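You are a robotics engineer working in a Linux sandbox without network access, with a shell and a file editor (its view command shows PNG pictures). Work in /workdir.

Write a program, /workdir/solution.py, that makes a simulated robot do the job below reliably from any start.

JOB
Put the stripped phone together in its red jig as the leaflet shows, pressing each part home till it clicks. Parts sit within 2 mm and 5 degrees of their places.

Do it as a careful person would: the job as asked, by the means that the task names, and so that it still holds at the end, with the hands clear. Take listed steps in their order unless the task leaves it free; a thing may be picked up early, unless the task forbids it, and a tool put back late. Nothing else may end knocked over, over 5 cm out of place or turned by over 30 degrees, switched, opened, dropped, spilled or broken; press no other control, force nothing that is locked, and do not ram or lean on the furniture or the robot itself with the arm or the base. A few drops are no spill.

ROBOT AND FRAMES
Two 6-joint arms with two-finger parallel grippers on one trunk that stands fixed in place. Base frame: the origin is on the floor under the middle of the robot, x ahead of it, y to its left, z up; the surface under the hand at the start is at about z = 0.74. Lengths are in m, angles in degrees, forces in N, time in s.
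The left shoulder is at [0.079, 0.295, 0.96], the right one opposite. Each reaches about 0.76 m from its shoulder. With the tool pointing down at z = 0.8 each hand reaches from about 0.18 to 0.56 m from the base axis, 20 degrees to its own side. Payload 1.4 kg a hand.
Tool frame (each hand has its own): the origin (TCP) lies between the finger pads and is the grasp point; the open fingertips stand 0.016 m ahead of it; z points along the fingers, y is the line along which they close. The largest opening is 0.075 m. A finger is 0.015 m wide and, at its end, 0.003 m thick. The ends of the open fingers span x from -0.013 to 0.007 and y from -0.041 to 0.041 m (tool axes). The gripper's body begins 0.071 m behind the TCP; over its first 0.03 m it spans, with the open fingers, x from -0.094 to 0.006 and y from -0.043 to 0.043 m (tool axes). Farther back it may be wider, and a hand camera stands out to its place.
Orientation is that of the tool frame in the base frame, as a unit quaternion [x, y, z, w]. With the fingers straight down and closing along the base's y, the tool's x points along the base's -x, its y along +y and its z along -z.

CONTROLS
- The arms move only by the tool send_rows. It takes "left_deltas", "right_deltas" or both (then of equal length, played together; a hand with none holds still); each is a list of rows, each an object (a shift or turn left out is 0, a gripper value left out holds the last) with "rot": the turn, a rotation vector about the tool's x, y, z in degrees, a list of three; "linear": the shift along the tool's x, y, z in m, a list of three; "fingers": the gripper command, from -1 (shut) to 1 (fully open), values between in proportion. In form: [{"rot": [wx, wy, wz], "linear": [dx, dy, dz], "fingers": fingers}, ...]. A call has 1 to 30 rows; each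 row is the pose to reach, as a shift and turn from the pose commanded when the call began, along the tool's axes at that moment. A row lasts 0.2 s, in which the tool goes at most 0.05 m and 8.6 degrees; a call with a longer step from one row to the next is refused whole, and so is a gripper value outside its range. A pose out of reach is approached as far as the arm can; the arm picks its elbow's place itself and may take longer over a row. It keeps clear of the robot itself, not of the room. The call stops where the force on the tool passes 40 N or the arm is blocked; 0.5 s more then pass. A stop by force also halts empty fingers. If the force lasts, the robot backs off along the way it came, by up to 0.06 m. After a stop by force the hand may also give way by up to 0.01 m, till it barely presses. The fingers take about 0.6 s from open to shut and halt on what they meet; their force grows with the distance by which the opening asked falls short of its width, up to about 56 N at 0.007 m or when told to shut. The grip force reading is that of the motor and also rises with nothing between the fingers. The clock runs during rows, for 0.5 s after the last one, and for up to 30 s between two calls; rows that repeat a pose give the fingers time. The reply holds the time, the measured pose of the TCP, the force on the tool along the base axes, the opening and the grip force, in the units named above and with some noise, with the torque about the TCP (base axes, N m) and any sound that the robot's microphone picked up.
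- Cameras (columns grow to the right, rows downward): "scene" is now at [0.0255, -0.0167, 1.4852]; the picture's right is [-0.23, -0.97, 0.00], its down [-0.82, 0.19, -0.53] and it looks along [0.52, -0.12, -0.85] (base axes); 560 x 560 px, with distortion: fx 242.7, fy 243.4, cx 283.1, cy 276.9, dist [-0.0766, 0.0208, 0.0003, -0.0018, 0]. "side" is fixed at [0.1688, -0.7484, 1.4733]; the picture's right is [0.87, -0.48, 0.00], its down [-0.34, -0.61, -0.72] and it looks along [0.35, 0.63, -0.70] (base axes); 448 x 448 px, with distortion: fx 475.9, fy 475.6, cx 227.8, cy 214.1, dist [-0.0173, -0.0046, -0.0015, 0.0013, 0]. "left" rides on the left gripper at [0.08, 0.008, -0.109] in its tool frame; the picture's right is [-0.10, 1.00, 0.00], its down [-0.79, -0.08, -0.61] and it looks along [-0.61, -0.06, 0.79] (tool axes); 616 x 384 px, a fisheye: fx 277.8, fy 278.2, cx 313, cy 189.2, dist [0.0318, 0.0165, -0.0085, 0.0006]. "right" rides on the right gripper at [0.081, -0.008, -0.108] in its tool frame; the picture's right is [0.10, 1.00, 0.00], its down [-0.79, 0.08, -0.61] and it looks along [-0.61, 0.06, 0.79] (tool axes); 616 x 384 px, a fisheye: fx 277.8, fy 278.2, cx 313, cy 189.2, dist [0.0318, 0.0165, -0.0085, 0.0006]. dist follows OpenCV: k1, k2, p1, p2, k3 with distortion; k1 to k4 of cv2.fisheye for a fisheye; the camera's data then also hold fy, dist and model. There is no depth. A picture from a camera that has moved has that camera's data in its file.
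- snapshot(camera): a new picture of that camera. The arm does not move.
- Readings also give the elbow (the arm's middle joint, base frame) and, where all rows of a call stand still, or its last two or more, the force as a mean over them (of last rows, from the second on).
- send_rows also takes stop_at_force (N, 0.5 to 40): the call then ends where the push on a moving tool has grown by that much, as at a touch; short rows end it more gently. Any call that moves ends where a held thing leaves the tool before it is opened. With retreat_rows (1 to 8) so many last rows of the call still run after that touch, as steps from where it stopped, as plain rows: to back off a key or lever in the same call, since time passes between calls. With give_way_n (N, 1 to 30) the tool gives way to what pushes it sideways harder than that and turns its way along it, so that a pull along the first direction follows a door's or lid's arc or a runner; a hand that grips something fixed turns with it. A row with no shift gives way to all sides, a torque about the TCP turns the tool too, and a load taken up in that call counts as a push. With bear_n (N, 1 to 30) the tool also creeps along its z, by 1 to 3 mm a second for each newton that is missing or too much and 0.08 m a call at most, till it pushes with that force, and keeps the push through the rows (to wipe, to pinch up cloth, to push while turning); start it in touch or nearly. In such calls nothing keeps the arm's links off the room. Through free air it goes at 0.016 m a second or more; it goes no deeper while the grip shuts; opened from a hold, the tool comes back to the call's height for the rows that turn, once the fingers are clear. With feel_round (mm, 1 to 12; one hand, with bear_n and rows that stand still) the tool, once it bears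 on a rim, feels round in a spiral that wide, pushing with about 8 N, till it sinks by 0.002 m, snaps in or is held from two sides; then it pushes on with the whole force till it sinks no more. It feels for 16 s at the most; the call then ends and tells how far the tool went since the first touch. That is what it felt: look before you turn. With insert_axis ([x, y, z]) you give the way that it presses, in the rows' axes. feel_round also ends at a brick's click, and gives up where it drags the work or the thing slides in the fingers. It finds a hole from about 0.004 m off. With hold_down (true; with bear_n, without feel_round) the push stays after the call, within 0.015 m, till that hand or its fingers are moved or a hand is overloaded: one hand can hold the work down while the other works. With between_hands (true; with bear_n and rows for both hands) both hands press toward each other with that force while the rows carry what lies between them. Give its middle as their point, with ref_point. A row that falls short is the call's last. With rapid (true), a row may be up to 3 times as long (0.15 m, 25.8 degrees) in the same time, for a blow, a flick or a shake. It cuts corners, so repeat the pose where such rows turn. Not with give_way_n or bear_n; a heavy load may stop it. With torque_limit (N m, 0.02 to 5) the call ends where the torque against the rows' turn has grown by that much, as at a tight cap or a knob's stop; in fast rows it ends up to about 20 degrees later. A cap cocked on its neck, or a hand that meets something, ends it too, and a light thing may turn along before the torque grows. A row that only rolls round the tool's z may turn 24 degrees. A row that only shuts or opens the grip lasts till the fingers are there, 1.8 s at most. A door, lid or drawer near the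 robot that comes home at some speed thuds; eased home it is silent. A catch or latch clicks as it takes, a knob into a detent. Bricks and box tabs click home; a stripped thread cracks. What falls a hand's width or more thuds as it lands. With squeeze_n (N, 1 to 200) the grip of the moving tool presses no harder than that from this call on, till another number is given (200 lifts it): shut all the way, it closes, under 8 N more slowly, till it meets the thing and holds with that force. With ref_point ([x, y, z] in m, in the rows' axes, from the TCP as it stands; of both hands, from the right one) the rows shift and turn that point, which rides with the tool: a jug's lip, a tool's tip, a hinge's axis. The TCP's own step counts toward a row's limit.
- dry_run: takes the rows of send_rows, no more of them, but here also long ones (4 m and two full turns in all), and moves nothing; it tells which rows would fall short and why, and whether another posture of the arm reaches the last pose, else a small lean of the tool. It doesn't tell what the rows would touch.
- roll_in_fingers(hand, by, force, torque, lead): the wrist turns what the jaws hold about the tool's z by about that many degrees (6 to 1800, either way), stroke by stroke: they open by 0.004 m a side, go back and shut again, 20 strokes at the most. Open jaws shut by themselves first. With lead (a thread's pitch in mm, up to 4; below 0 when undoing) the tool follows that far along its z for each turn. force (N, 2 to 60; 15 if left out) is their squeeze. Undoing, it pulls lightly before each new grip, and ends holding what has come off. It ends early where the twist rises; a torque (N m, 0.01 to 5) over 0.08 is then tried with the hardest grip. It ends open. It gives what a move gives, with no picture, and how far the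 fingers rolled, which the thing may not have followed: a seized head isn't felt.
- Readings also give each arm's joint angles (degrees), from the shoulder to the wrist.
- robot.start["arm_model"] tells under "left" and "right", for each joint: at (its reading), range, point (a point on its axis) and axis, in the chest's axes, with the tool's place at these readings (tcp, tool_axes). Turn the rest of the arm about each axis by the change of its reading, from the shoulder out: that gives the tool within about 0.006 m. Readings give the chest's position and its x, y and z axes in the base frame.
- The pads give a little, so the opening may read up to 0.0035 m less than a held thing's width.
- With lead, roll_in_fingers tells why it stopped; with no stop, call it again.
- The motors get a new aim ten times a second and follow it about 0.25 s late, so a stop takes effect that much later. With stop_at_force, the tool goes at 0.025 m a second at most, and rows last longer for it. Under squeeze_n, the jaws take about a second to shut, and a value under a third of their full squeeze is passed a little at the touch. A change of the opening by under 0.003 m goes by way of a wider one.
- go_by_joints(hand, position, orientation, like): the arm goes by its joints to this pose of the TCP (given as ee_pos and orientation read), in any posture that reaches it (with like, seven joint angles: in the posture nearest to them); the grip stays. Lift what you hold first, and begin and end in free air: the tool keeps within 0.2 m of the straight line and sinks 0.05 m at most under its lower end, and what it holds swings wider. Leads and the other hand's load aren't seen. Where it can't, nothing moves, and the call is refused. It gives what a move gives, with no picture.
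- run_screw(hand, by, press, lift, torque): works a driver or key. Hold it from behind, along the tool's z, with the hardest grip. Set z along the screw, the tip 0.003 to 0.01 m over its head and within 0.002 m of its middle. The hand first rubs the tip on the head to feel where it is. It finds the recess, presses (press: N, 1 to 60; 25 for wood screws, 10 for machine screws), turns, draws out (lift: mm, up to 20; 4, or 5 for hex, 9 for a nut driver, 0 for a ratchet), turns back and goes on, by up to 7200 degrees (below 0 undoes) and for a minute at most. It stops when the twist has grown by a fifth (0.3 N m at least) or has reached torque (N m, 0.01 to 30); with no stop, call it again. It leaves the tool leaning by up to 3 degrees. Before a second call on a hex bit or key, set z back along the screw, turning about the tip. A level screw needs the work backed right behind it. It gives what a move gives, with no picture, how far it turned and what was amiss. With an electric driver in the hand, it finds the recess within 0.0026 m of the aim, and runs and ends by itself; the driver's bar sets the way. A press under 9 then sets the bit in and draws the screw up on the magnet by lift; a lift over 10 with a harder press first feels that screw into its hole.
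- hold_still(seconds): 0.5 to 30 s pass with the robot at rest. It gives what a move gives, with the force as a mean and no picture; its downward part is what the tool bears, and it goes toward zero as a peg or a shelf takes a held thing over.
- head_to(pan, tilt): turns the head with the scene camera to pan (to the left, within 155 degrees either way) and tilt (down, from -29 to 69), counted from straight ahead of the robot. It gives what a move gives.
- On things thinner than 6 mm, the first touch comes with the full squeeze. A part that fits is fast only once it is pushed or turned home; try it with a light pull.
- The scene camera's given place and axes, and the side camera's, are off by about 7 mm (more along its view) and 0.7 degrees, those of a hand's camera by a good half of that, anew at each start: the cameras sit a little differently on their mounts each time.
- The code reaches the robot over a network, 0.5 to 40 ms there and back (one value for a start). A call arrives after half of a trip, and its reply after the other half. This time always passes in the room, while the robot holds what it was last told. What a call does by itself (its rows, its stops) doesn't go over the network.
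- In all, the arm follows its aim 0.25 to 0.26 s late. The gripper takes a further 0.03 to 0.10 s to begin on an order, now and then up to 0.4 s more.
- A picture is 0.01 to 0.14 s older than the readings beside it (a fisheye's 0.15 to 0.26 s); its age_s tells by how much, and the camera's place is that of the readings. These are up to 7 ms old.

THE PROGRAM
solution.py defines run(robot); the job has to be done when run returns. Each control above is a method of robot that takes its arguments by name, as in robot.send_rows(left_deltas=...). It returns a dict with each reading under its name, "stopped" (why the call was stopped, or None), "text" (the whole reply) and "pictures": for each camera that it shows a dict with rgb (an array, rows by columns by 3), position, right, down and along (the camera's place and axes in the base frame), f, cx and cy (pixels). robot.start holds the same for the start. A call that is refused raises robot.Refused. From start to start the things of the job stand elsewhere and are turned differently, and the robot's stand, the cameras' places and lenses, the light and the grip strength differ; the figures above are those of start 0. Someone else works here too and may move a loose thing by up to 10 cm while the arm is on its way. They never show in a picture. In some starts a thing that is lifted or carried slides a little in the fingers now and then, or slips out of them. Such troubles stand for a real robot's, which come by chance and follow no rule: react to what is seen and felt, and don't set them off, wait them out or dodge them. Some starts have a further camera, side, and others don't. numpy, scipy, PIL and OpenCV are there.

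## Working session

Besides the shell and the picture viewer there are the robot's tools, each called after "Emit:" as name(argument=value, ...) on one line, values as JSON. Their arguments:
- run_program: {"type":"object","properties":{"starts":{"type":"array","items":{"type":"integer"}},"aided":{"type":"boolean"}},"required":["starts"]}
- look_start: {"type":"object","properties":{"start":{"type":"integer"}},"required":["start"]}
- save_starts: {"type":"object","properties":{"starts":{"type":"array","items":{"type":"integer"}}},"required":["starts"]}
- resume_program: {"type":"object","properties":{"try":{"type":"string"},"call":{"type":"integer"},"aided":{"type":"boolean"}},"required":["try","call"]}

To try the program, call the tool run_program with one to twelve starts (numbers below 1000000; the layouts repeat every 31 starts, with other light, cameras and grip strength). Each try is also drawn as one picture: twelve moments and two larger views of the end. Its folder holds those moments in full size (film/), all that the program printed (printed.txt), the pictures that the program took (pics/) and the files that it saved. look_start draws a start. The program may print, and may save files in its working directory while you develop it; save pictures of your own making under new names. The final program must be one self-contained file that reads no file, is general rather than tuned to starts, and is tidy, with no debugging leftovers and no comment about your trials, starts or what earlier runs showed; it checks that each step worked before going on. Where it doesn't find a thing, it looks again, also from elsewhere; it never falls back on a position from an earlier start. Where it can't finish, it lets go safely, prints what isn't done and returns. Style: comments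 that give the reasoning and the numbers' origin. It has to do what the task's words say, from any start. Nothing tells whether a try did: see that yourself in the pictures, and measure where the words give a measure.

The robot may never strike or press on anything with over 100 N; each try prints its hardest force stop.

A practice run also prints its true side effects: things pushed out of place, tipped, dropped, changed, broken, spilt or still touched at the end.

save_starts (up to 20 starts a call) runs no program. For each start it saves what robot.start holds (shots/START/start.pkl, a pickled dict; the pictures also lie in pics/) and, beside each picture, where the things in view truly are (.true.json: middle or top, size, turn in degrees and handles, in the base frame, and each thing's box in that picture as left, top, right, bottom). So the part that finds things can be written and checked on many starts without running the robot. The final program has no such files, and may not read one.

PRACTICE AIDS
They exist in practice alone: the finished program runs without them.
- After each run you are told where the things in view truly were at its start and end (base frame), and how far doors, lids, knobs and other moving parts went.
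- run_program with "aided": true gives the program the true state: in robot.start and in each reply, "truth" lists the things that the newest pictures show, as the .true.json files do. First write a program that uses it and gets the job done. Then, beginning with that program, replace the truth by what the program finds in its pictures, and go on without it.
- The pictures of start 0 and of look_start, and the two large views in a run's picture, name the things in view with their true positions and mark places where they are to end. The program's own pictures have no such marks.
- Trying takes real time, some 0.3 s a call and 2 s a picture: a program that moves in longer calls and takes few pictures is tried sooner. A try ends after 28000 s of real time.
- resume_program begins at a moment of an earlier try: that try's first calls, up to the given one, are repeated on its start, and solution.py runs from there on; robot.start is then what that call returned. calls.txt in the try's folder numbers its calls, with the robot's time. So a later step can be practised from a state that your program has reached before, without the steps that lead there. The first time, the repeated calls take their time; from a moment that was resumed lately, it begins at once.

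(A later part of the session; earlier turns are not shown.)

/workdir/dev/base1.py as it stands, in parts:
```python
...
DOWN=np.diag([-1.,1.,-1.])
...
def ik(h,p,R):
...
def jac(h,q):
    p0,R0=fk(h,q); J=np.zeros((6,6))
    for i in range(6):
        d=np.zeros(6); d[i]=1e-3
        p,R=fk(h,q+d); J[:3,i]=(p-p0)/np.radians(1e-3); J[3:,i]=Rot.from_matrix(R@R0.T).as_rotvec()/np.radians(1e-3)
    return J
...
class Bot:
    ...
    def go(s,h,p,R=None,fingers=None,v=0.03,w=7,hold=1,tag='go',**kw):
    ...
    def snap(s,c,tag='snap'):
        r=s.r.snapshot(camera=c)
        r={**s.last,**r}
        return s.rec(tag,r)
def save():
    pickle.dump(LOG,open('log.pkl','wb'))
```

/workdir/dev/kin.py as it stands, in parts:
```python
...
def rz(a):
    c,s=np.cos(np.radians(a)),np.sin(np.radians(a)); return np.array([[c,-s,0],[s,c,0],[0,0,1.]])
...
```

```bash
cd /workdir; cat > dev/t3.py <<'E'
import sys;sys.path.insert(0,'dev')
from kin import *
import pickle
np.set_printoptions(precision=2,suppress=True,linewidth=200,floatmode='fixed',sign=' ')
L=pickle.load(open(sys.argv[1],'rb'))
h='right';q0=None;X=[];Y=[]
for i,(tag,r,c) in enumerate(L):
    if r.get('taken') or i<12: continue
    p=np.array(r[h+'_ee_pos']);R=Rot.from_quat(r[h+'_orientation']).as_matrix()
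    qc=ik(h,*c[h]); q=ik(h,p,R); J=jac(h,q); tau=J.T@np.r_[r[h+'_force'],r[h+'_moment']]
    j=np.array(r[h+'_joint angles'])[[0,1,3,4,5,6]]-[0,0,0,0,90,0]
    if q0 is None: q0=qc
    X.append(j-qc);Y.append(tau)
    if i<92: print(i,'qc',(qc-q0)[:5],'q',(j-q0)[:5],'q-qc',(j-qc)[:5],'tau',tau[:4])
X=np.array(X);Y=np.array(Y)
for k in range(6): print(k,np.polyfit(np.radians(X[:,k]),Y[:,k],1),np.corrcoef(X[:,k],Y[:,k])[0,1])
E
python3 dev/t3.py runs/006_start0/log.pkl
cat dev/base1.py - > solution.py <<'E'
def run(robot):
    b=Bot(robot)
    try:
        b.go('left',[0.395,0.145,0.80],DOWN,fingers=-1)
        b.go('left',[0.395,0.145,0.748]); b.snap('left')
        b.go('left',[0.395,0.145,0.742]); b.snap('left')
        for x in (0.41,0.43,0.45,0.47):
            b.go('left',[x,0.145,0.742],v=0.005)
        b.snap('left')
        b.go('left',[0.395,0.145,0.745],v=0.01)
        b.go('left',[0.395,0.145,0.82]); b.snap('left')
    finally:
        save()
E
```

```text
12 qc [ 0.00  0.00  0.00  0.00  0.00] q [ 0.26 -0.98 -0.20  0.18  0.10] q-qc [ 0.26 -0.98 -0.20  0.18  0.10] tau [-0.20 -0.55 -0.29  0.04]
13 qc [ 0.00  0.00  0.00  0.00  0.00] q [ 0.26 -0.98 -0.20  0.18  0.10] q-qc [ 0.26 -0.98 -0.20  0.18  0.10] tau [-0.20 -0.55 -0.29  0.04]
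14 qc [ 0.00  0.09  0.07 -0.16  0.00] q [ 0.26 -0.68 -0.20  0.18  0.10] q-qc [ 0.26 -0.76 -0.27  0.33  0.10] tau [-0.05 -0.35 -0.08  0.14]
15 qc [ 0.00  0.17  0.14 -0.32  0.00] q [ 0.26 -0.58  0.00 -0.12  0.10] q-qc [ 0.26 -0.75 -0.14  0.19  0.10] tau [-0.03 -0.13  0.16  0.26]
16 qc [ 0.00  0.17  0.14 -0.32  0.00] q [ 0.26 -0.58  0.00 -0.12  0.10] q-qc [ 0.26 -0.75 -0.14  0.19  0.10] tau [-0.03 -0.13  0.16  0.26]
17 qc [ 0.00  0.26  0.22 -0.48  0.00] q [ 0.26 -0.58  0.20 -0.32  0.10] q-qc [ 0.26 -0.84 -0.01  0.15  0.10] tau [ 0.01 -0.12 -0.16 -0.10]
18 qc [ 0.00  0.35  0.28 -0.64  0.00] q [ 0.26 -0.48  0.20 -0.32  0.10] q-qc [ 0.26 -0.83 -0.08  0.31  0.10] tau [ 0.20 -0.16  0.14  0.26]
19 qc [ 0.00  0.35  0.28 -0.64  0.00] q [ 0.26 -0.48  0.20 -0.32  0.10] q-qc [ 0.26 -0.83 -0.08  0.31  0.10] tau [ 0.20 -0.16  0.14  0.26]
20 qc [ 0.00  0.44  0.35 -0.79  0.00] q [ 0.16 -0.28  0.30 -0.32  0.10] q-qc [ 0.16 -0.72 -0.05  0.47  0.10] tau [-0.21  0.22  0.47  0.41]
21 qc [ 0.00  0.53  0.42 -0.95  0.00] q [ 0.16 -0.28  0.20 -0.62  0.10] q-qc [ 0.16 -0.81 -0.22  0.33  0.10] tau [-0.27 -0.11  0.03  0.10]
22 qc [ 0.00  0.53  0.42 -0.95  0.00] q [ 0.16 -0.28  0.20 -0.62  0.10] q-qc [ 0.16 -0.81 -0.22  0.33  0.10] tau [-0.27 -0.11  0.03  0.10]
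23 qc [ 0.00  0.44  0.35 -0.79  0.00] q [ 0.16 -0.28  0.20 -0.62  0.10] q-qc [ 0.16 -0.72 -0.15  0.17  0.10] tau [-0.30 -0.36  0.16  0.38]
24 qc [ 0.00  0.35  0.28 -0.64  0.00] q [ 0.16 -0.28  0.20 -0.62  0.10] q-qc [ 0.16 -0.63 -0.08  0.01  0.10] tau [-0.13  0.27  0.45  0.32]
25 qc [ 0.00  0.35  0.28 -0.64  0.00] q [ 0.16 -0.28  0.20 -0.62  0.10] q-qc [ 0.16 -0.63 -0.08  0.01  0.10] tau [-0.13  0.27  0.45  0.32]
26 qc [ 0.00  0.26  0.22 -0.48  0.00] q [ 0.26 -0.28  0.20 -0.52  0.10] q-qc [ 0.26 -0.54 -0.01 -0.05  0.10] tau [ 0.15 -0.34 -0.23 -0.04]
27 qc [ 0.00  0.17  0.14 -0.32  0.00] q [ 0.16 -0.28  0.20 -0.52  0.10] q-qc [ 0.16 -0.45  0.06 -0.21  0.10] tau [ 0.05 -0.58 -0.25  0.07]
28 qc [ 0.00  0.17  0.14 -0.32  0.00] q [ 0.16 -0.28  0.20 -0.52  0.10] q-qc [ 0.16 -0.45  0.06 -0.21  0.10] tau [ 0.05 -0.58 -0.25  0.07]
29 qc [ 0.00  0.09  0.07 -0.16  0.00] q [ 0.16 -0.28  0.20 -0.52  0.10] q-qc [ 0.16 -0.36  0.13 -0.37  0.10] tau [ 0.17 -0.05  0.19  0.24]
30 qc [ 0.00  0.00  0.00  0.00  0.00] q [ 0.16 -0.28  0.20 -0.42  0.10] q-qc [ 0.16 -0.28  0.20 -0.42  0.10] tau [ 0.21 -0.23  0.09  0.20]
31 qc [ 0.00  0.00  0.00  0.00  0.00] q [ 0.16 -0.28  0.20 -0.42  0.10] q-qc [ 0.16 -0.28  0.20 -0.42  0.10] tau [ 0.21 -0.23  0.09  0.20]
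32 qc [ 0.00 -0.09 -0.07  0.16  0.00] q [ 0.16 -0.28  0.20 -0.42  0.10] q-qc [ 0.16 -0.19  0.28 -0.59  0.10] tau [-0.46  0.11 -0.01 -0.09]
33 qc [ 0.00 -0.17 -0.15  0.32  0.00] q [ 0.16 -0.28  0.20 -0.42  0.10] q-qc [ 0.16 -0.11  0.35 -0.75  0.10] tau [ 0.08 -0.17  0.04  0.14]
34 qc [ 0.00 -0.17 -0.15  0.32  0.00] q [ 0.16 -0.28  0.20 -0.42  0.10] q-qc [ 0.16 -0.11  0.35 -0.75  0.10] tau [ 0.08 -0.17  0.04  0.14]
35 qc [ 0.00 -0.26 -0.23  0.48  0.00] q [ 0.16 -0.28  0.20 -0.22  0.10] q-qc [ 0.16 -0.02  0.43 -0.71  0.10] tau [ 0.31  0.26  0.22  0.06]
36 qc [ 0.00 -0.34 -0.30  0.64  0.00] q [ 0.16 -0.28  0.20 -0.12  0.10] q-qc [ 0.16  0.06  0.51 -0.77  0.10] tau [-0.02 -0.47 -0.36 -0.13]
37 qc [ 0.00 -0.34 -0.30  0.64  0.00] q [ 0.16 -0.28  0.20 -0.12  0.10] q-qc [ 0.16  0.06  0.51 -0.77  0.10] tau [-0.02 -0.47 -0.36 -0.13]
38 qc [ 0.00 -0.42 -0.38  0.81  0.00] q [ 0.16 -0.28  0.20  0.08  0.10] q-qc [ 0.16  0.15  0.58 -0.73  0.10] tau [-0.45  0.32  0.42  0.26]
39 qc [ 0.00 -0.51 -0.46  0.97  0.00] q [ 0.16 -0.38  0.20  0.18  0.10] q-qc [ 0.16  0.13  0.66 -0.79  0.10] tau [ 0.04 -0.27 -0.35 -0.24]
40 qc [ 0.00 -0.51 -0.46  0.97  0.00] q [ 0.16 -0.38  0.20  0.18  0.10] q-qc [ 0.16  0.13  0.66 -0.79  0.10] tau [ 0.04 -0.27 -0.35 -0.24]
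41 qc [ 0.00 -0.59 -0.54  1.13  0.00] q [ 0.16 -0.38  0.10  0.58  0.10] q-qc [ 0.16  0.21  0.65 -0.56  0.10] tau [-0.04  0.55  0.67  0.40]
42 qc [ 0.00 -0.67 -0.63  1.30  0.00] q [ 0.16 -0.38 -0.30  0.78  0.10] q-qc [ 0.16  0.29  0.33 -0.52  0.10] tau [ 0.04  0.17  0.16  0.06]
43 qc [ 0.00 -0.67 -0.63  1.30  0.00] q [ 0.16 -0.38 -0.30  0.78  0.10] q-qc [ 0.16  0.29  0.33 -0.52  0.10] tau [ 0.04  0.17  0.16  0.06]
44 qc [ 0.00 -0.75 -0.71  1.46  0.00] q [ 0.06 -0.38 -0.30  0.78  0.10] q-qc [ 0.06  0.37  0.41 -0.69  0.10] tau [-0.17  0.06 -0.35 -0.42]
45 qc [ 0.00 -0.83 -0.79  1.63  0.00] q [ 0.06 -0.38 -0.30  0.88  0.10] q-qc [ 0.06  0.45  0.50 -0.75  0.10] tau [-0.01 -0.40 -0.43 -0.24]
46 qc [ 0.00 -0.83 -0.79  1.63  0.00] q [ 0.06 -0.38 -0.30  0.88  0.10] q-qc [ 0.06  0.45  0.50 -0.75  0.10] tau [-0.01 -0.40 -0.43 -0.24]
47 qc [ 0.00 -0.75 -0.71  1.46  0.00] q [ 0.06 -0.38 -0.30  0.78  0.10] q-qc [ 0.06  0.37  0.41 -0.69  0.10] tau [ 0.41  0.14 -0.03 -0.12]
48 qc [ 0.00 -0.67 -0.63  1.30  0.00] q [ 0.06 -0.38 -0.40  0.78  0.10] q-qc [ 0.06  0.29  0.23 -0.52  0.10] tau [-0.09 -0.19 -0.54 -0.47]
49 qc [ 0.00 -0.67 -0.63  1.30  0.00] q [ 0.06 -0.38 -0.40  0.78  0.10] q-qc [ 0.06  0.29  0.23 -0.52  0.10] tau [-0.09 -0.19 -0.54 -0.47]
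50 qc [ 0.00 -0.59 -0.54  1.13  0.00] q [ 0.06 -0.38 -0.30  0.78  0.10] q-qc [ 0.06  0.21  0.25 -0.36  0.10] tau [ 0.31 -0.28 -0.41 -0.27]
51 qc [ 0.00 -0.51 -0.46  0.97  0.00] q [ 0.06 -0.38 -0.30  0.78  0.10] q-qc [ 0.06  0.13  0.16 -0.19  0.10] tau [ 0.03 -0.06 -0.31 -0.28]
52 qc [ 0.00 -0.51 -0.46  0.97  0.00] q [ 0.06 -0.38 -0.30  0.78  0.10] q-qc [ 0.06  0.13  0.16 -0.19  0.10] tau [ 0.03 -0.06 -0.31 -0.28]
53 qc [ 0.00 -0.42 -0.38  0.81  0.00] q [ 0.06 -0.38 -0.30  0.78  0.10] q-qc [ 0.06  0.05  0.08 -0.03  0.10] tau [ 0.10 -0.35 -0.53 -0.37]
54 qc [ 0.00 -0.34 -0.30  0.64  0.00] q [ 0.16 -0.38 -0.30  0.68  0.10] q-qc [ 0.16 -0.04  0.01  0.03  0.10] tau [-0.13 -0.26 -0.57 -0.45]
55 qc [ 0.00 -0.34 -0.30  0.64  0.00] q [ 0.16 -0.38 -0.30  0.68  0.10] q-qc [ 0.16 -0.04  0.01  0.03  0.10] tau [-0.13 -0.26 -0.57 -0.45]
56 qc [ 0.00 -0.26 -0.23  0.48  0.00] q [ 0.16 -0.38 -0.30  0.58  0.10] q-qc [ 0.16 -0.12 -0.07  0.09  0.10] tau [-0.18 -0.48 -0.62 -0.37]
57 qc [ 0.00 -0.17 -0.15  0.32  0.00] q [ 0.16 -0.38 -0.30  0.48  0.10] q-qc [ 0.16 -0.21 -0.15  0.15  0.10] tau [-0.12 -0.12 -0.48 -0.43]
58 qc [ 0.00 -0.17 -0.15  0.32  0.00] q [ 0.16 -0.38 -0.30  0.48  0.10] q-qc [ 0.16 -0.21 -0.15  0.15  0.10] tau [-0.12 -0.12 -0.48 -0.43]
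59 qc [ 0.00 -0.09 -0.07  0.16  0.00] q [ 0.06 -0.28 -0.10  0.18  0.10] q-qc [ 0.06 -0.19 -0.02  0.01  0.10] tau [-0.10 -0.22 -0.32 -0.20]
60 qc [ 0.00  0.00  0.00  0.00  0.00] q [ 0.06 -0.28 -0.10  0.18  0.10] q-qc [ 0.06 -0.28 -0.10  0.18  0.10] tau [-0.21  0.06  0.16  0.14]
61 qc [ 0.00  0.00  0.00  0.00  0.00] q [ 0.06 -0.28 -0.10  0.18  0.10] q-qc [ 0.06 -0.28 -0.10  0.18  0.10] tau [-0.21  0.06  0.16  0.14]
62 qc [-0.06  0.23 -0.44  0.21  0.00] q [ 0.06 -0.28 -0.10  0.18  0.10] q-qc [ 0.12 -0.51  0.34 -0.03  0.10] tau [-0.33 -0.35 -0.21 -0.00]
63 qc [-0.12  0.46 -0.88  0.42  0.00] q [ 0.06 -0.28 -0.10  0.18  0.10] q-qc [ 0.18 -0.74  0.78 -0.25  0.10] tau [ 0.24  0.27  0.65  0.56]
64 qc [-0.12  0.46 -0.88  0.42  0.00] q [ 0.06 -0.28 -0.10  0.18  0.10] q-qc [ 0.18 -0.74  0.78 -0.25  0.10] tau [ 0.24  0.27  0.65  0.56]
65 qc [-0.17  0.69 -1.33  0.64  0.00] q [ 0.06 -0.28 -0.10  0.18  0.10] q-qc [ 0.23 -0.97  1.23 -0.46  0.10] tau [ 0.04  0.21  0.80  0.74]
66 qc [-0.23  0.93 -1.78  0.85  0.00] q [ 0.06 -0.08 -0.80  0.28  0.10] q-qc [ 0.29 -1.00  0.98 -0.58  0.10] tau [-0.05  0.68  1.06  0.72]
67 qc [-0.23  0.93 -1.78  0.85  0.00] q [ 0.06 -0.08 -0.80  0.28  0.10] q-qc [ 0.29 -1.00  0.98 -0.58  0.10] tau [-0.05  0.68  1.06  0.72]
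68 qc [-0.29  1.16 -2.23  1.07  0.00] q [-0.04  0.12 -1.00  0.18  0.10] q-qc [ 0.25 -1.04  1.24 -0.90  0.10] tau [-0.21  0.35  0.93  0.77]
69 qc [-0.35  1.40 -2.69  1.29  0.00] q [-0.04  0.42 -1.70  0.58  0.10] q-qc [ 0.31 -0.98  0.99 -0.72  0.10] tau [-0.08  0.74  1.06  0.69]
70 qc [-0.35  1.40 -2.69  1.29  0.00] q [-0.04  0.42 -1.70  0.58  0.10] q-qc [ 0.31 -0.98  0.99 -0.72  0.10] tau [-0.08  0.74  1.06  0.69]
71 qc [-0.29  1.16 -2.23  1.07  0.00] q [-0.04  0.42 -1.80  0.58  0.10] q-qc [ 0.25 -0.74  0.44 -0.50  0.10] tau [ 0.34  0.39  0.39  0.17]
72 qc [-0.23  0.93 -1.78  0.85  0.00] q [-0.04  0.52 -1.30  0.48  0.10] q-qc [ 0.19 -0.40  0.48 -0.38  0.10] tau [ 0.28 -0.65 -0.68 -0.34]
73 qc [-0.23  0.93 -1.78  0.85  0.00] q [-0.04  0.52 -1.30  0.48  0.10] q-qc [ 0.19 -0.40  0.48 -0.38  0.10] tau [ 0.28 -0.65 -0.68 -0.34]
74 qc [-0.17  0.69 -1.33  0.64  0.00] q [-0.04  0.52 -1.10  0.48  0.10] q-qc [ 0.13 -0.17  0.23 -0.16  0.10] tau [-0.23 -0.55 -0.66 -0.39]
75 qc [-0.12  0.46 -0.88  0.42  0.00] q [ 0.06  0.52 -0.90  0.48  0.10] q-qc [ 0.18  0.06 -0.02  0.05  0.10] tau [ 0.20 -0.26 -0.63 -0.54]
76 qc [-0.12  0.46 -0.88  0.42  0.00] q [ 0.06  0.52 -0.90  0.48  0.10] q-qc [ 0.18  0.06 -0.02  0.05  0.10] tau [ 0.20 -0.26 -0.63 -0.54]
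77 qc [-0.06  0.23 -0.44  0.21  0.00] q [ 0.06  0.52 -0.30  0.18  0.10] q-qc [ 0.12  0.29  0.14 -0.03  0.10] tau [-0.37 -0.36 -0.73 -0.56]
78 qc [ 0.00  0.00  0.00  0.00  0.00] q [ 0.06  0.52 -0.30  0.18  0.10] q-qc [ 0.06  0.52 -0.30  0.18  0.10] tau [ 0.40 -0.23 -0.51 -0.39]
79 qc [ 0.00  0.00  0.00  0.00  0.00] q [ 0.06  0.52 -0.30  0.18  0.10] q-qc [ 0.06  0.52 -0.30  0.18  0.10] tau [ 0.40 -0.23 -0.51 -0.39]
80 qc [ 0.06 -0.23  0.44 -0.21  0.00] q [ 0.06  0.52  0.30 -0.12  0.10] q-qc [ 0.00  0.75 -0.13  0.08  0.10] tau [-0.01 -0.43 -0.79 -0.59]
81 qc [ 0.12 -0.45  0.87 -0.41  0.00] q [ 0.16  0.22  1.00 -0.32  0.10] q-qc [ 0.04  0.67  0.14  0.09  0.10] tau [ 0.33  0.53  0.14 -0.14]
82 qc [ 0.12 -0.45  0.87 -0.41  0.00] q [ 0.16  0.22  1.00 -0.32  0.10] q-qc [ 0.04  0.67  0.14  0.09  0.10] tau [ 0.33  0.53  0.14 -0.14]
83 qc [ 0.18 -0.68  1.30 -0.62  0.00] q [ 0.16  0.12  1.30 -0.52  0.10] q-qc [-0.02  0.80  0.01  0.09  0.10] tau [-0.30 -0.09 -0.50 -0.48]
84 qc [ 0.24 -0.90  1.72 -0.82  0.00] q [ 0.26  0.12  1.30 -0.52  0.10] q-qc [ 0.02  1.02 -0.42  0.30  0.10] tau [ 0.21 -0.18 -0.73 -0.66]
85 qc [ 0.24 -0.90  1.72 -0.82  0.00] q [ 0.26  0.12  1.30 -0.52  0.10] q-qc [ 0.02  1.02 -0.42  0.30  0.10] tau [ 0.21 -0.18 -0.73 -0.66]
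86 qc [ 0.29 -1.12  2.14 -1.02  0.00] q [ 0.26 -0.28  1.80 -0.62  0.10] q-qc [-0.04  0.84 -0.34  0.40  0.10] tau [ 0.02 -0.24 -0.72 -0.62]
87 qc [ 0.35 -1.34  2.56 -1.22  0.00] q [ 0.26 -0.38  2.20 -0.82  0.10] q-qc [-0.09  0.96 -0.36  0.40  0.10] tau [ 0.55 -0.45 -1.08 -0.85]
88 qc [ 0.35 -1.34  2.56 -1.22  0.00] q [ 0.26 -0.38  2.20 -0.82  0.10] q-qc [-0.09  0.96 -0.36  0.40  0.10] tau [ 0.55 -0.45 -1.08 -0.85]
89 qc [ 0.46 -1.21  2.32 -1.11  0.00] q [ 0.36 -0.38  2.30 -0.82  0.10] q-qc [-0.10  0.84 -0.02  0.28  0.10] tau [ 0.03  0.11 -0.44 -0.52]
90 qc [ 0.56 -1.09  2.08 -0.99  0.00] q [ 0.36 -0.38  2.20 -0.82  0.10] q-qc [-0.20  0.71  0.12  0.17  0.10] tau [-0.28  0.50  0.42  0.14]
91 qc [ 0.56 -1.09  2.08 -0.99  0.00] q [ 0.36 -0.38  2.20 -0.82  0.10] q-qc [-0.20  0.71  0.12  0.17  0.10] tau [-0.28  0.50  0.42  0.14]
0 [ 8.46  0.02] 0.0917241897500727
1 [-3.81 -0.05] -0.11952846021803111
2 [54.91 -0.27] 0.7004739068293191
3 [-29.08  -0.17] -0.46422541817631474
4 [-3.26 -0.01] nan
5 [ 4.29 -0.03] 0.26080152019927955/workdir/dev/t3.py:16: RankWarning: Polyfit may be poorly conditioned
  for k in range(6): print(k,np.polyfit(np.radians(X[:,k]),Y[:,k],1),np.corrcoef(X[:,k],Y[:,k])[0,1])
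numpy/lib/_function_base_impl.py:3065: RuntimeWarning: invalid value encountered in divide
  c /= stddev[:, None]
numpy/lib/_function_base_impl.py:3066: RuntimeWarning: invalid value encountered in divide
  c /= stddev[None, :]
```

Emit:
run_program(starts=[0], aided=true)

```text
start 0: the program ran to its end; ended at 14 s after 13 calls; force stops 0; side effects: none; picture: runs/007_start0/film.png
truly, at the start (base frame, m): main camera middle [0.437, 0.115, 0.755], turned -92.0 degrees; macro camera middle [0.435, 0.053, 0.755], turned -92.0 degrees; green main board middle [0.493, 0.175, 0.755], turned -92.0 degrees; copper shield middle [0.553, 0.049, 0.754], turned -92.0 degrees; blue charging board middle [0.489, 0.051, 0.754], turned -92.0 degrees; black loudspeaker middle [0.557, 0.173, 0.755], turned -92.0 degrees; white phone battery middle [0.424, -0.37, 0.755], turned -83.0 degrees; orange flex strip middle [0.436, -0.475, 0.754], turned -83.0 degrees; black board cover middle [0.553, 0.111, 0.756], turned -92.0 degrees; silver inner frame middle [0.517, -0.411, 0.756], turned -83.0 degrees; grey back panel middle [0.612, -0.4, 0.754], turned -83.0 degrees; twin lens bezel middle [0.491, 0.113, 0.754], turned -92.0 degrees; small parts rest middle [0.499, 0.113, 0.746], turned -92.0 degrees; bare chassis middle [0.478, -0.14, 0.75], turned -90.0 degrees; orange plug middle [0.379, 0.523, 0.745], turned -90.0 degrees
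truly, at the end (base frame, m): main camera middle [0.442, 0.115, 0.755], turned -92.0 degrees; macro camera middle [0.44, 0.053, 0.755], turned -92.0 degrees; green main board middle [0.497, 0.175, 0.755], turned -92.0 degrees; copper shield middle [0.556, 0.048, 0.754], turned -92.0 degrees; vibration motor middle [0.444, 0.176, 0.755], turned -92.0 degrees; blue charging board middle [0.493, 0.051, 0.754], turned -92.0 degrees; black loudspeaker middle [0.561, 0.172, 0.755], turned -92.0 degrees; white phone battery middle [0.424, -0.37, 0.755], turned -83.0 degrees; orange flex strip middle [0.436, -0.475, 0.754], turned -83.0 degrees; black board cover middle [0.557, 0.11, 0.756], turned -92.0 degrees; silver inner frame middle [0.517, -0.411, 0.756], turned -83.0 degrees; grey back panel middle [0.612, -0.4, 0.754], turned -83.0 degrees; twin lens bezel middle [0.495, 0.113, 0.754], turned -92.0 degrees; small parts rest middle [0.503, 0.112, 0.746], turned -92.0 degrees; bare chassis middle [0.478, -0.14, 0.75], turned -90.0 degrees; orange plug middle [0.379, 0.523, 0.745], turned -90.0 degrees
1 go left t 2.2 p [392.7 149.7 803. ] err [-2.3  4.7  3. ] deg [ 0.3  0.1 -0.2] F [-1.8, 1.1, 0.3] w 0.0001 43.2  
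2 go left t 3.4 p [399.4 146.8 759.7] err [ 4.4  1.8 11.7] deg [ 0.  -0.8 -0.2] F [-0.8, 1.4, 7.3] w 0.0001 43.4  
4 go left t 4.3 p [399.3 146.7 759.6] err [ 4.3  1.7 17.6] deg [ 0.  -0.8 -0.2] F [-0.7, 0.8, 7.8] w 0.0001 43.4  
6 go left t 5.7 p [401.  147.9 759.5] err [-9.   2.9 17.5] deg [0.9 1.7 0. ] F [-2.7, 1.3, 8.3] w 0.0001 43.0  
7 go left t 7.5 p [403.1 148.4 760. ] err [-26.9   3.4  18. ] deg [ 1.1  5.7 -0.1] F [-6.0, 1.0, 8.5] w 0.0001 43.3  
8 go left t 9.2 p [410.3 148.7 760.2] err [-39.7   3.7  18.2] deg [ 1.3  8.5 -0.2] F [-6.9, 1.1, 6.8] w 0.0001 43.3  
9 go left t 10.7 p [432.9 147.6 760.5] err [-37.1   2.6  18.5] deg [ 0.9  8.1 -0.1] F [-7.6, 1.7, 6.3] w 0.0001 43.4  
11 go left t 13.1 p [425.6 144.4 760.3] err [30.6 -0.6 15.3] deg [-1.1 -5.4  0.1] F [4.5, 1.3, 9.3] w 0.0001 43.0  
12 go left t 14.4 p [391.7 148.1 812.3] err [-3.3  3.1 -7.7] deg [ 0.9  0.6 -0.3] F [0.2, 0.2, -0.7] w 0.0001 43.7
```

```bash
cd /workdir; cat > dev/vis.py <<'E'
import numpy as np, cv2
from scipy.spatial.transform import Rotation as Rot
from scipy.ndimage import map_coordinates
def T_(R,p):
    T=np.eye(4);T[:3,:3]=R;T[:3,3]=p;return T
def inv(T): return T_(T[:3,:3].T,-T[:3,:3].T@T[:3,3])
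def app(T,P): return np.asarray(P)@T[:3,:3].T+T[:3,3]
def expm(x): return T_(Rot.from_rotvec(x[3:]).as_matrix(),x[:3])
def campose(pic):
    R=np.c_[pic['right'],pic['down'],pic['along']]; U,_,V=np.linalg.svd(R)
    return T_(U@V,pic['position'])
def proj(pic,P):
    k=pic['dist']; P=np.asarray(P,float)
    if pic['model']=='fisheye':
        r=np.hypot(P[...,0],P[...,1])+1e-12; t=np.arctan2(r,P[...,2]); t2=t*t
        s=t*(1+t2*(k[0]+t2*(k[1]+t2*(k[2]+t2*k[3]))))/r
        x,y=P[...,0]*s,P[...,1]*s
    else:
        a,b=P[...,0]/P[...,2],P[...,1]/P[...,2]; r2=a*a+b*b; s=1+r2*(k[0]+r2*(k[1]+r2*k[4]))
        x=a*s+2*k[2]*a*b+k[3]*(r2+2*a*a); y=b*s+k[2]*(r2+2*b*b)+2*k[3]*a*b
    return np.stack([pic['f']*x+pic['cx'],pic['fy']*y+pic['cy']],-1)
def rays(pic,uv):
    uv=np.asarray(uv,float); x=(uv[...,0]-pic['cx'])/pic['f']; y=(uv[...,1]-pic['cy'])/pic['fy']; k=pic['dist']
    d=np.hypot(x,y)+1e-12; t=d.copy()
    for _ in range(8):
        t2=t*t; t=d/(1+t2*(k[0]+t2*(k[1]+t2*(k[2]+t2*k[3]))))
    return np.stack([np.sin(t)*x/d,np.sin(t)*y/d,np.cos(t)],-1)
def ortho(pic,Tco,x0,x1,y0,y1,z,res):
    # picture of plane z of object frame; columns = x, rows = -y
    X,Y=np.meshgrid(np.arange(x0,x1,res),np.arange(y1,y0,-res))
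    uv=proj(pic,app(Tco,np.stack([X,Y,np.full_like(X,z)],-1))).astype(np.float32)
    return cv2.remap(pic['rgb'],uv[...,0],uv[...,1],cv2.INTER_CUBIC)
def samp(F,uv):
    uv=uv.astype(np.float32); sh=uv.shape[:-1]
    uv=uv.reshape(-1,1,2) if uv.ndim==2 else uv
    o=cv2.remap(F,uv[...,0],uv[...,1],cv2.INTER_LINEAR,borderMode=cv2.BORDER_CONSTANT,borderValue=(np.nan,)*4)
    return o.reshape(sh+F.shape[2:])
def pics(L,h=None,tag=None):
    out=[]
    for i,(t,r,c) in enumerate(L):
        if r.get('taken') and (tag is None or t==tag):
            for k,p in r['pictures'].items():
                if h in (None,k): out.append((i,k,p,r))
    return out
E
cat > dev/j1.py <<'E'
import sys;sys.path.insert(0,'dev')
from kin import *; from vis import *
import pickle
from PIL import Image
L=pickle.load(open('runs/005_start0/log.pkl','rb'))
P=pics(L,'right','jig')
Two=T_(rz(-90),[0.478,-0.14,0.74])
ims=[]
for i,h,p,r in P[:9]:
    Tco=inv(campose(p))@Two
    ims.append(ortho(p,Tco,-0.12,0.12,-0.075,0.075,0.008,0.0005))
W=np.vstack([np.hstack(ims[k:k+3]) for k in (0,3,6)])
Image.fromarray(W).save('/tmp/a.png')
E
python3 dev/j1.py
```

```text
Traceback (most recent call last):
  File "/workdir/dev/j1.py", line 12, in <module>
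    W=np.vstack([np.hstack(ims[k:k+3]) for k in (0,3,6)])
                 ~~~~~~~~~^^^^^^^^^^^^
ValueError: need at least one array to concatenate
```

View /tmp/a.png

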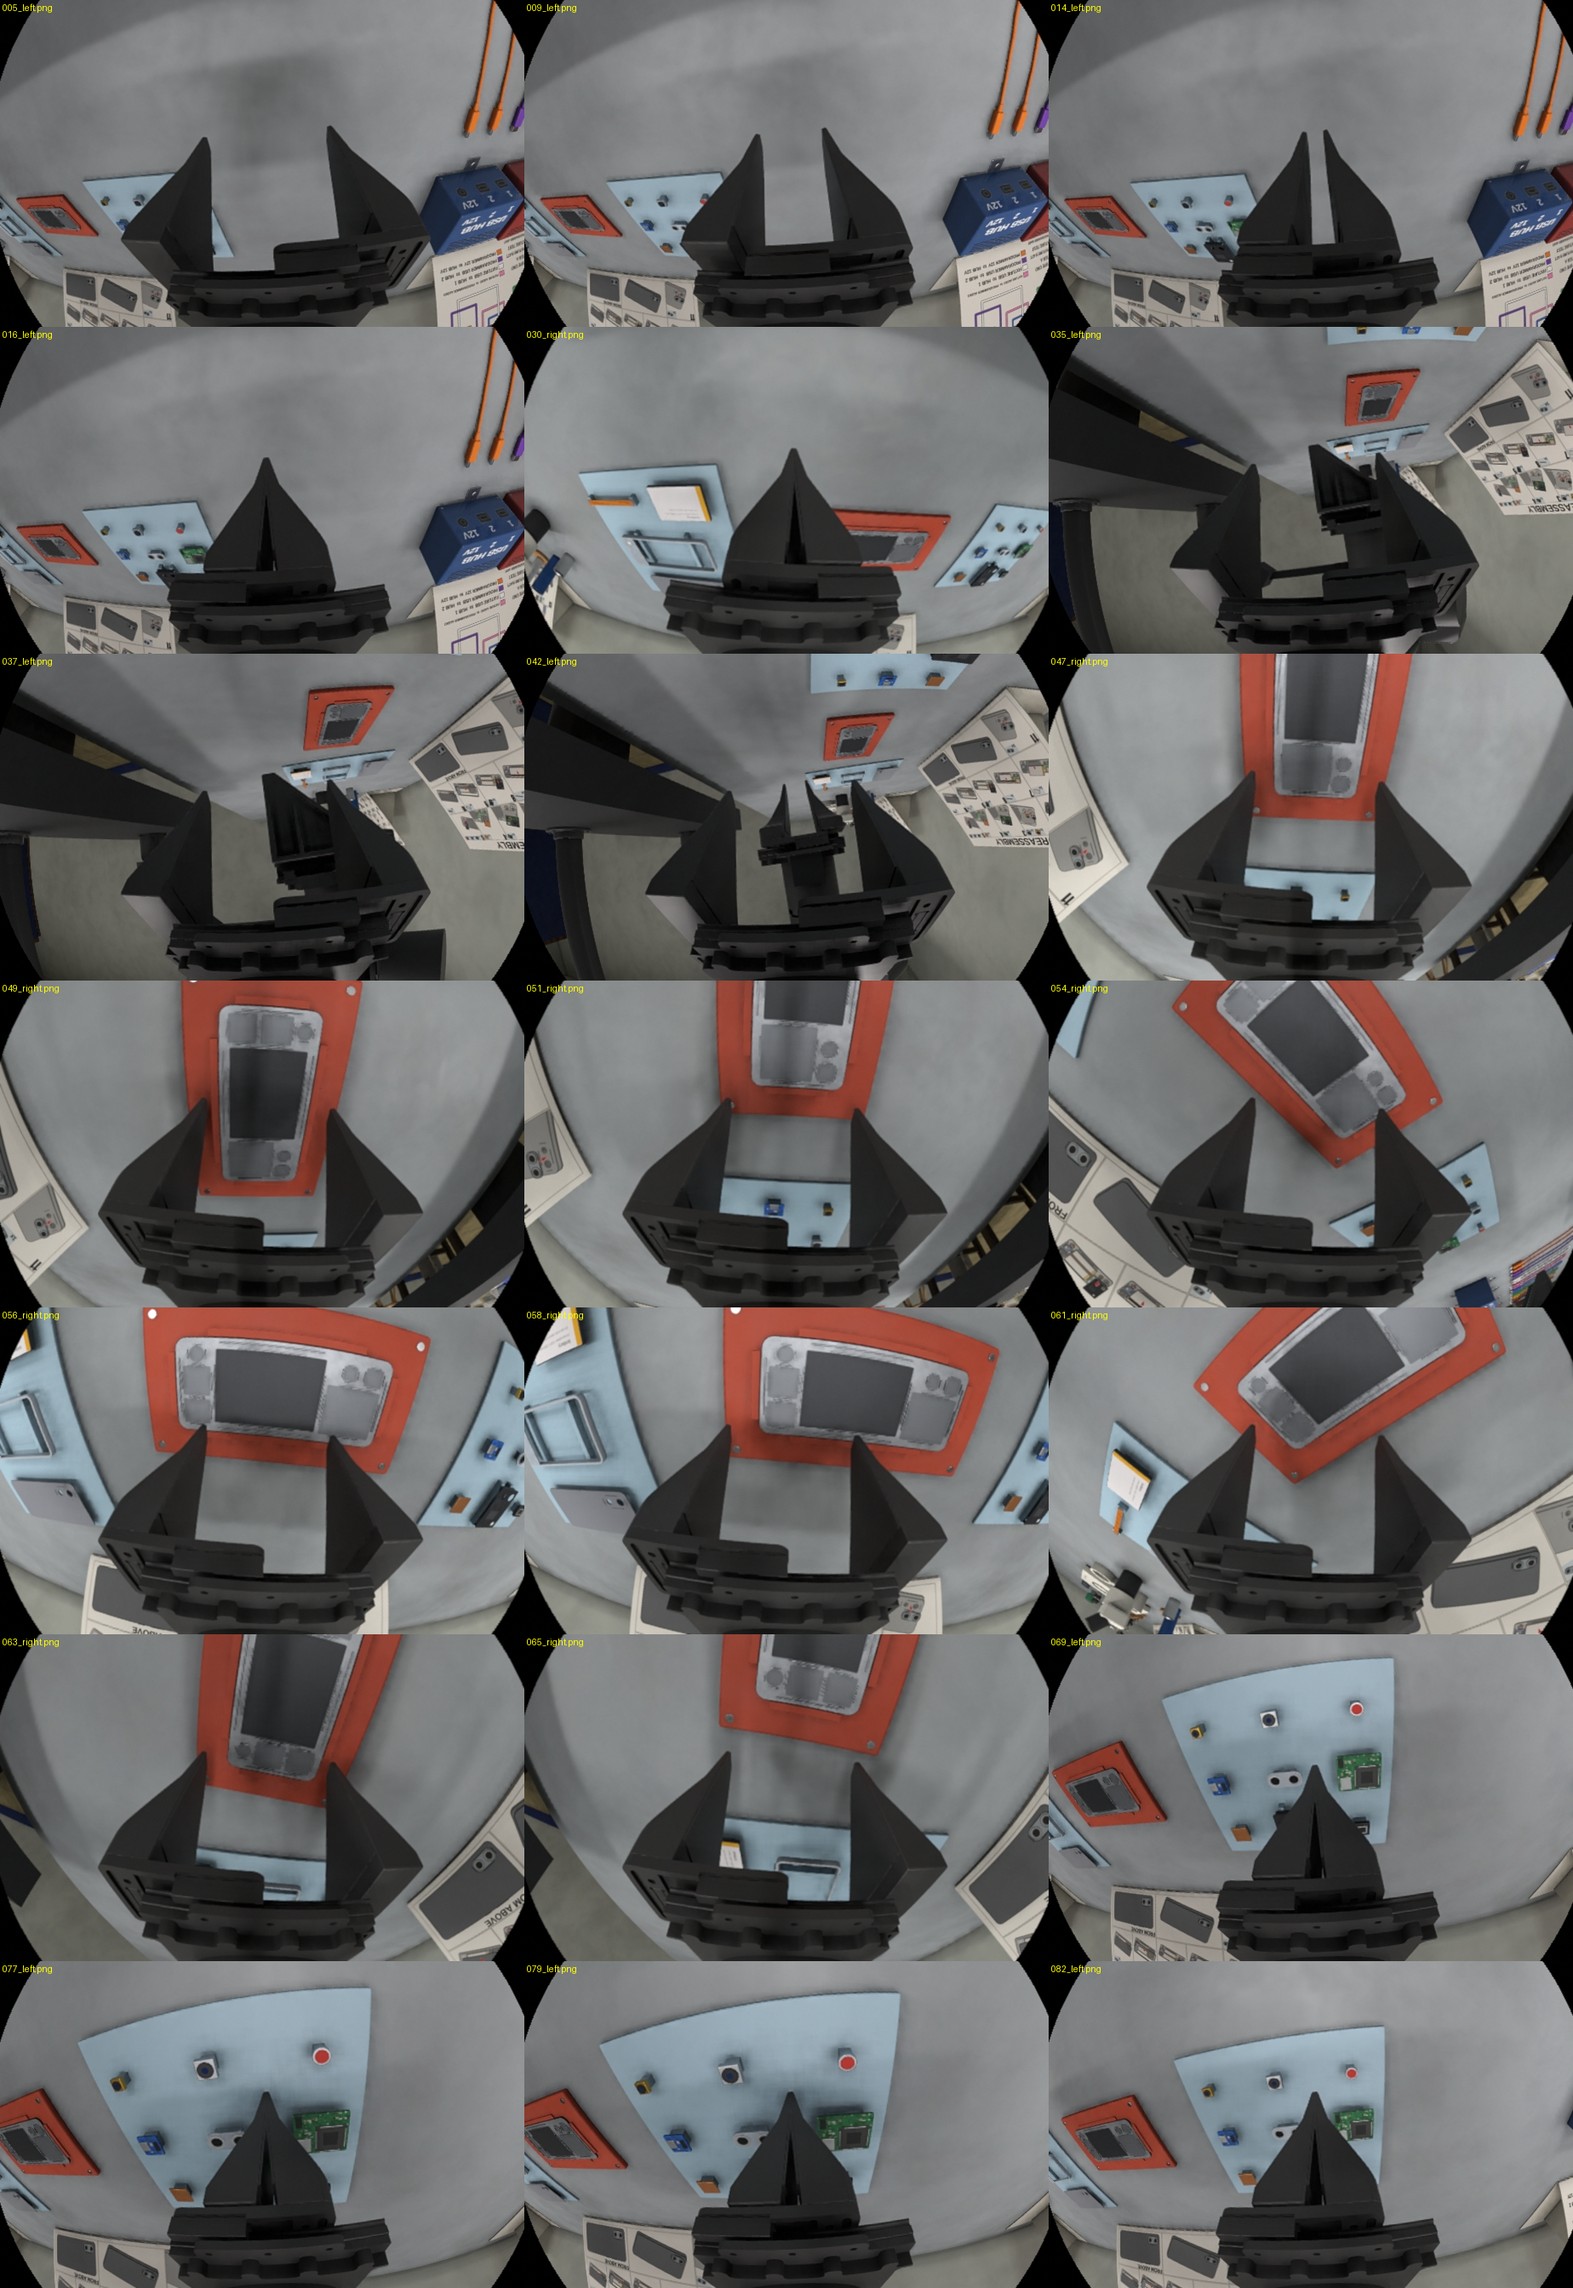

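```bash
cd /workdir; sed -i "s/r.get('taken') and/'taken' in r and/" dev/vis.py; rm /tmp/a.png; python3 dev/j1.py
```

```text
(no output)
```

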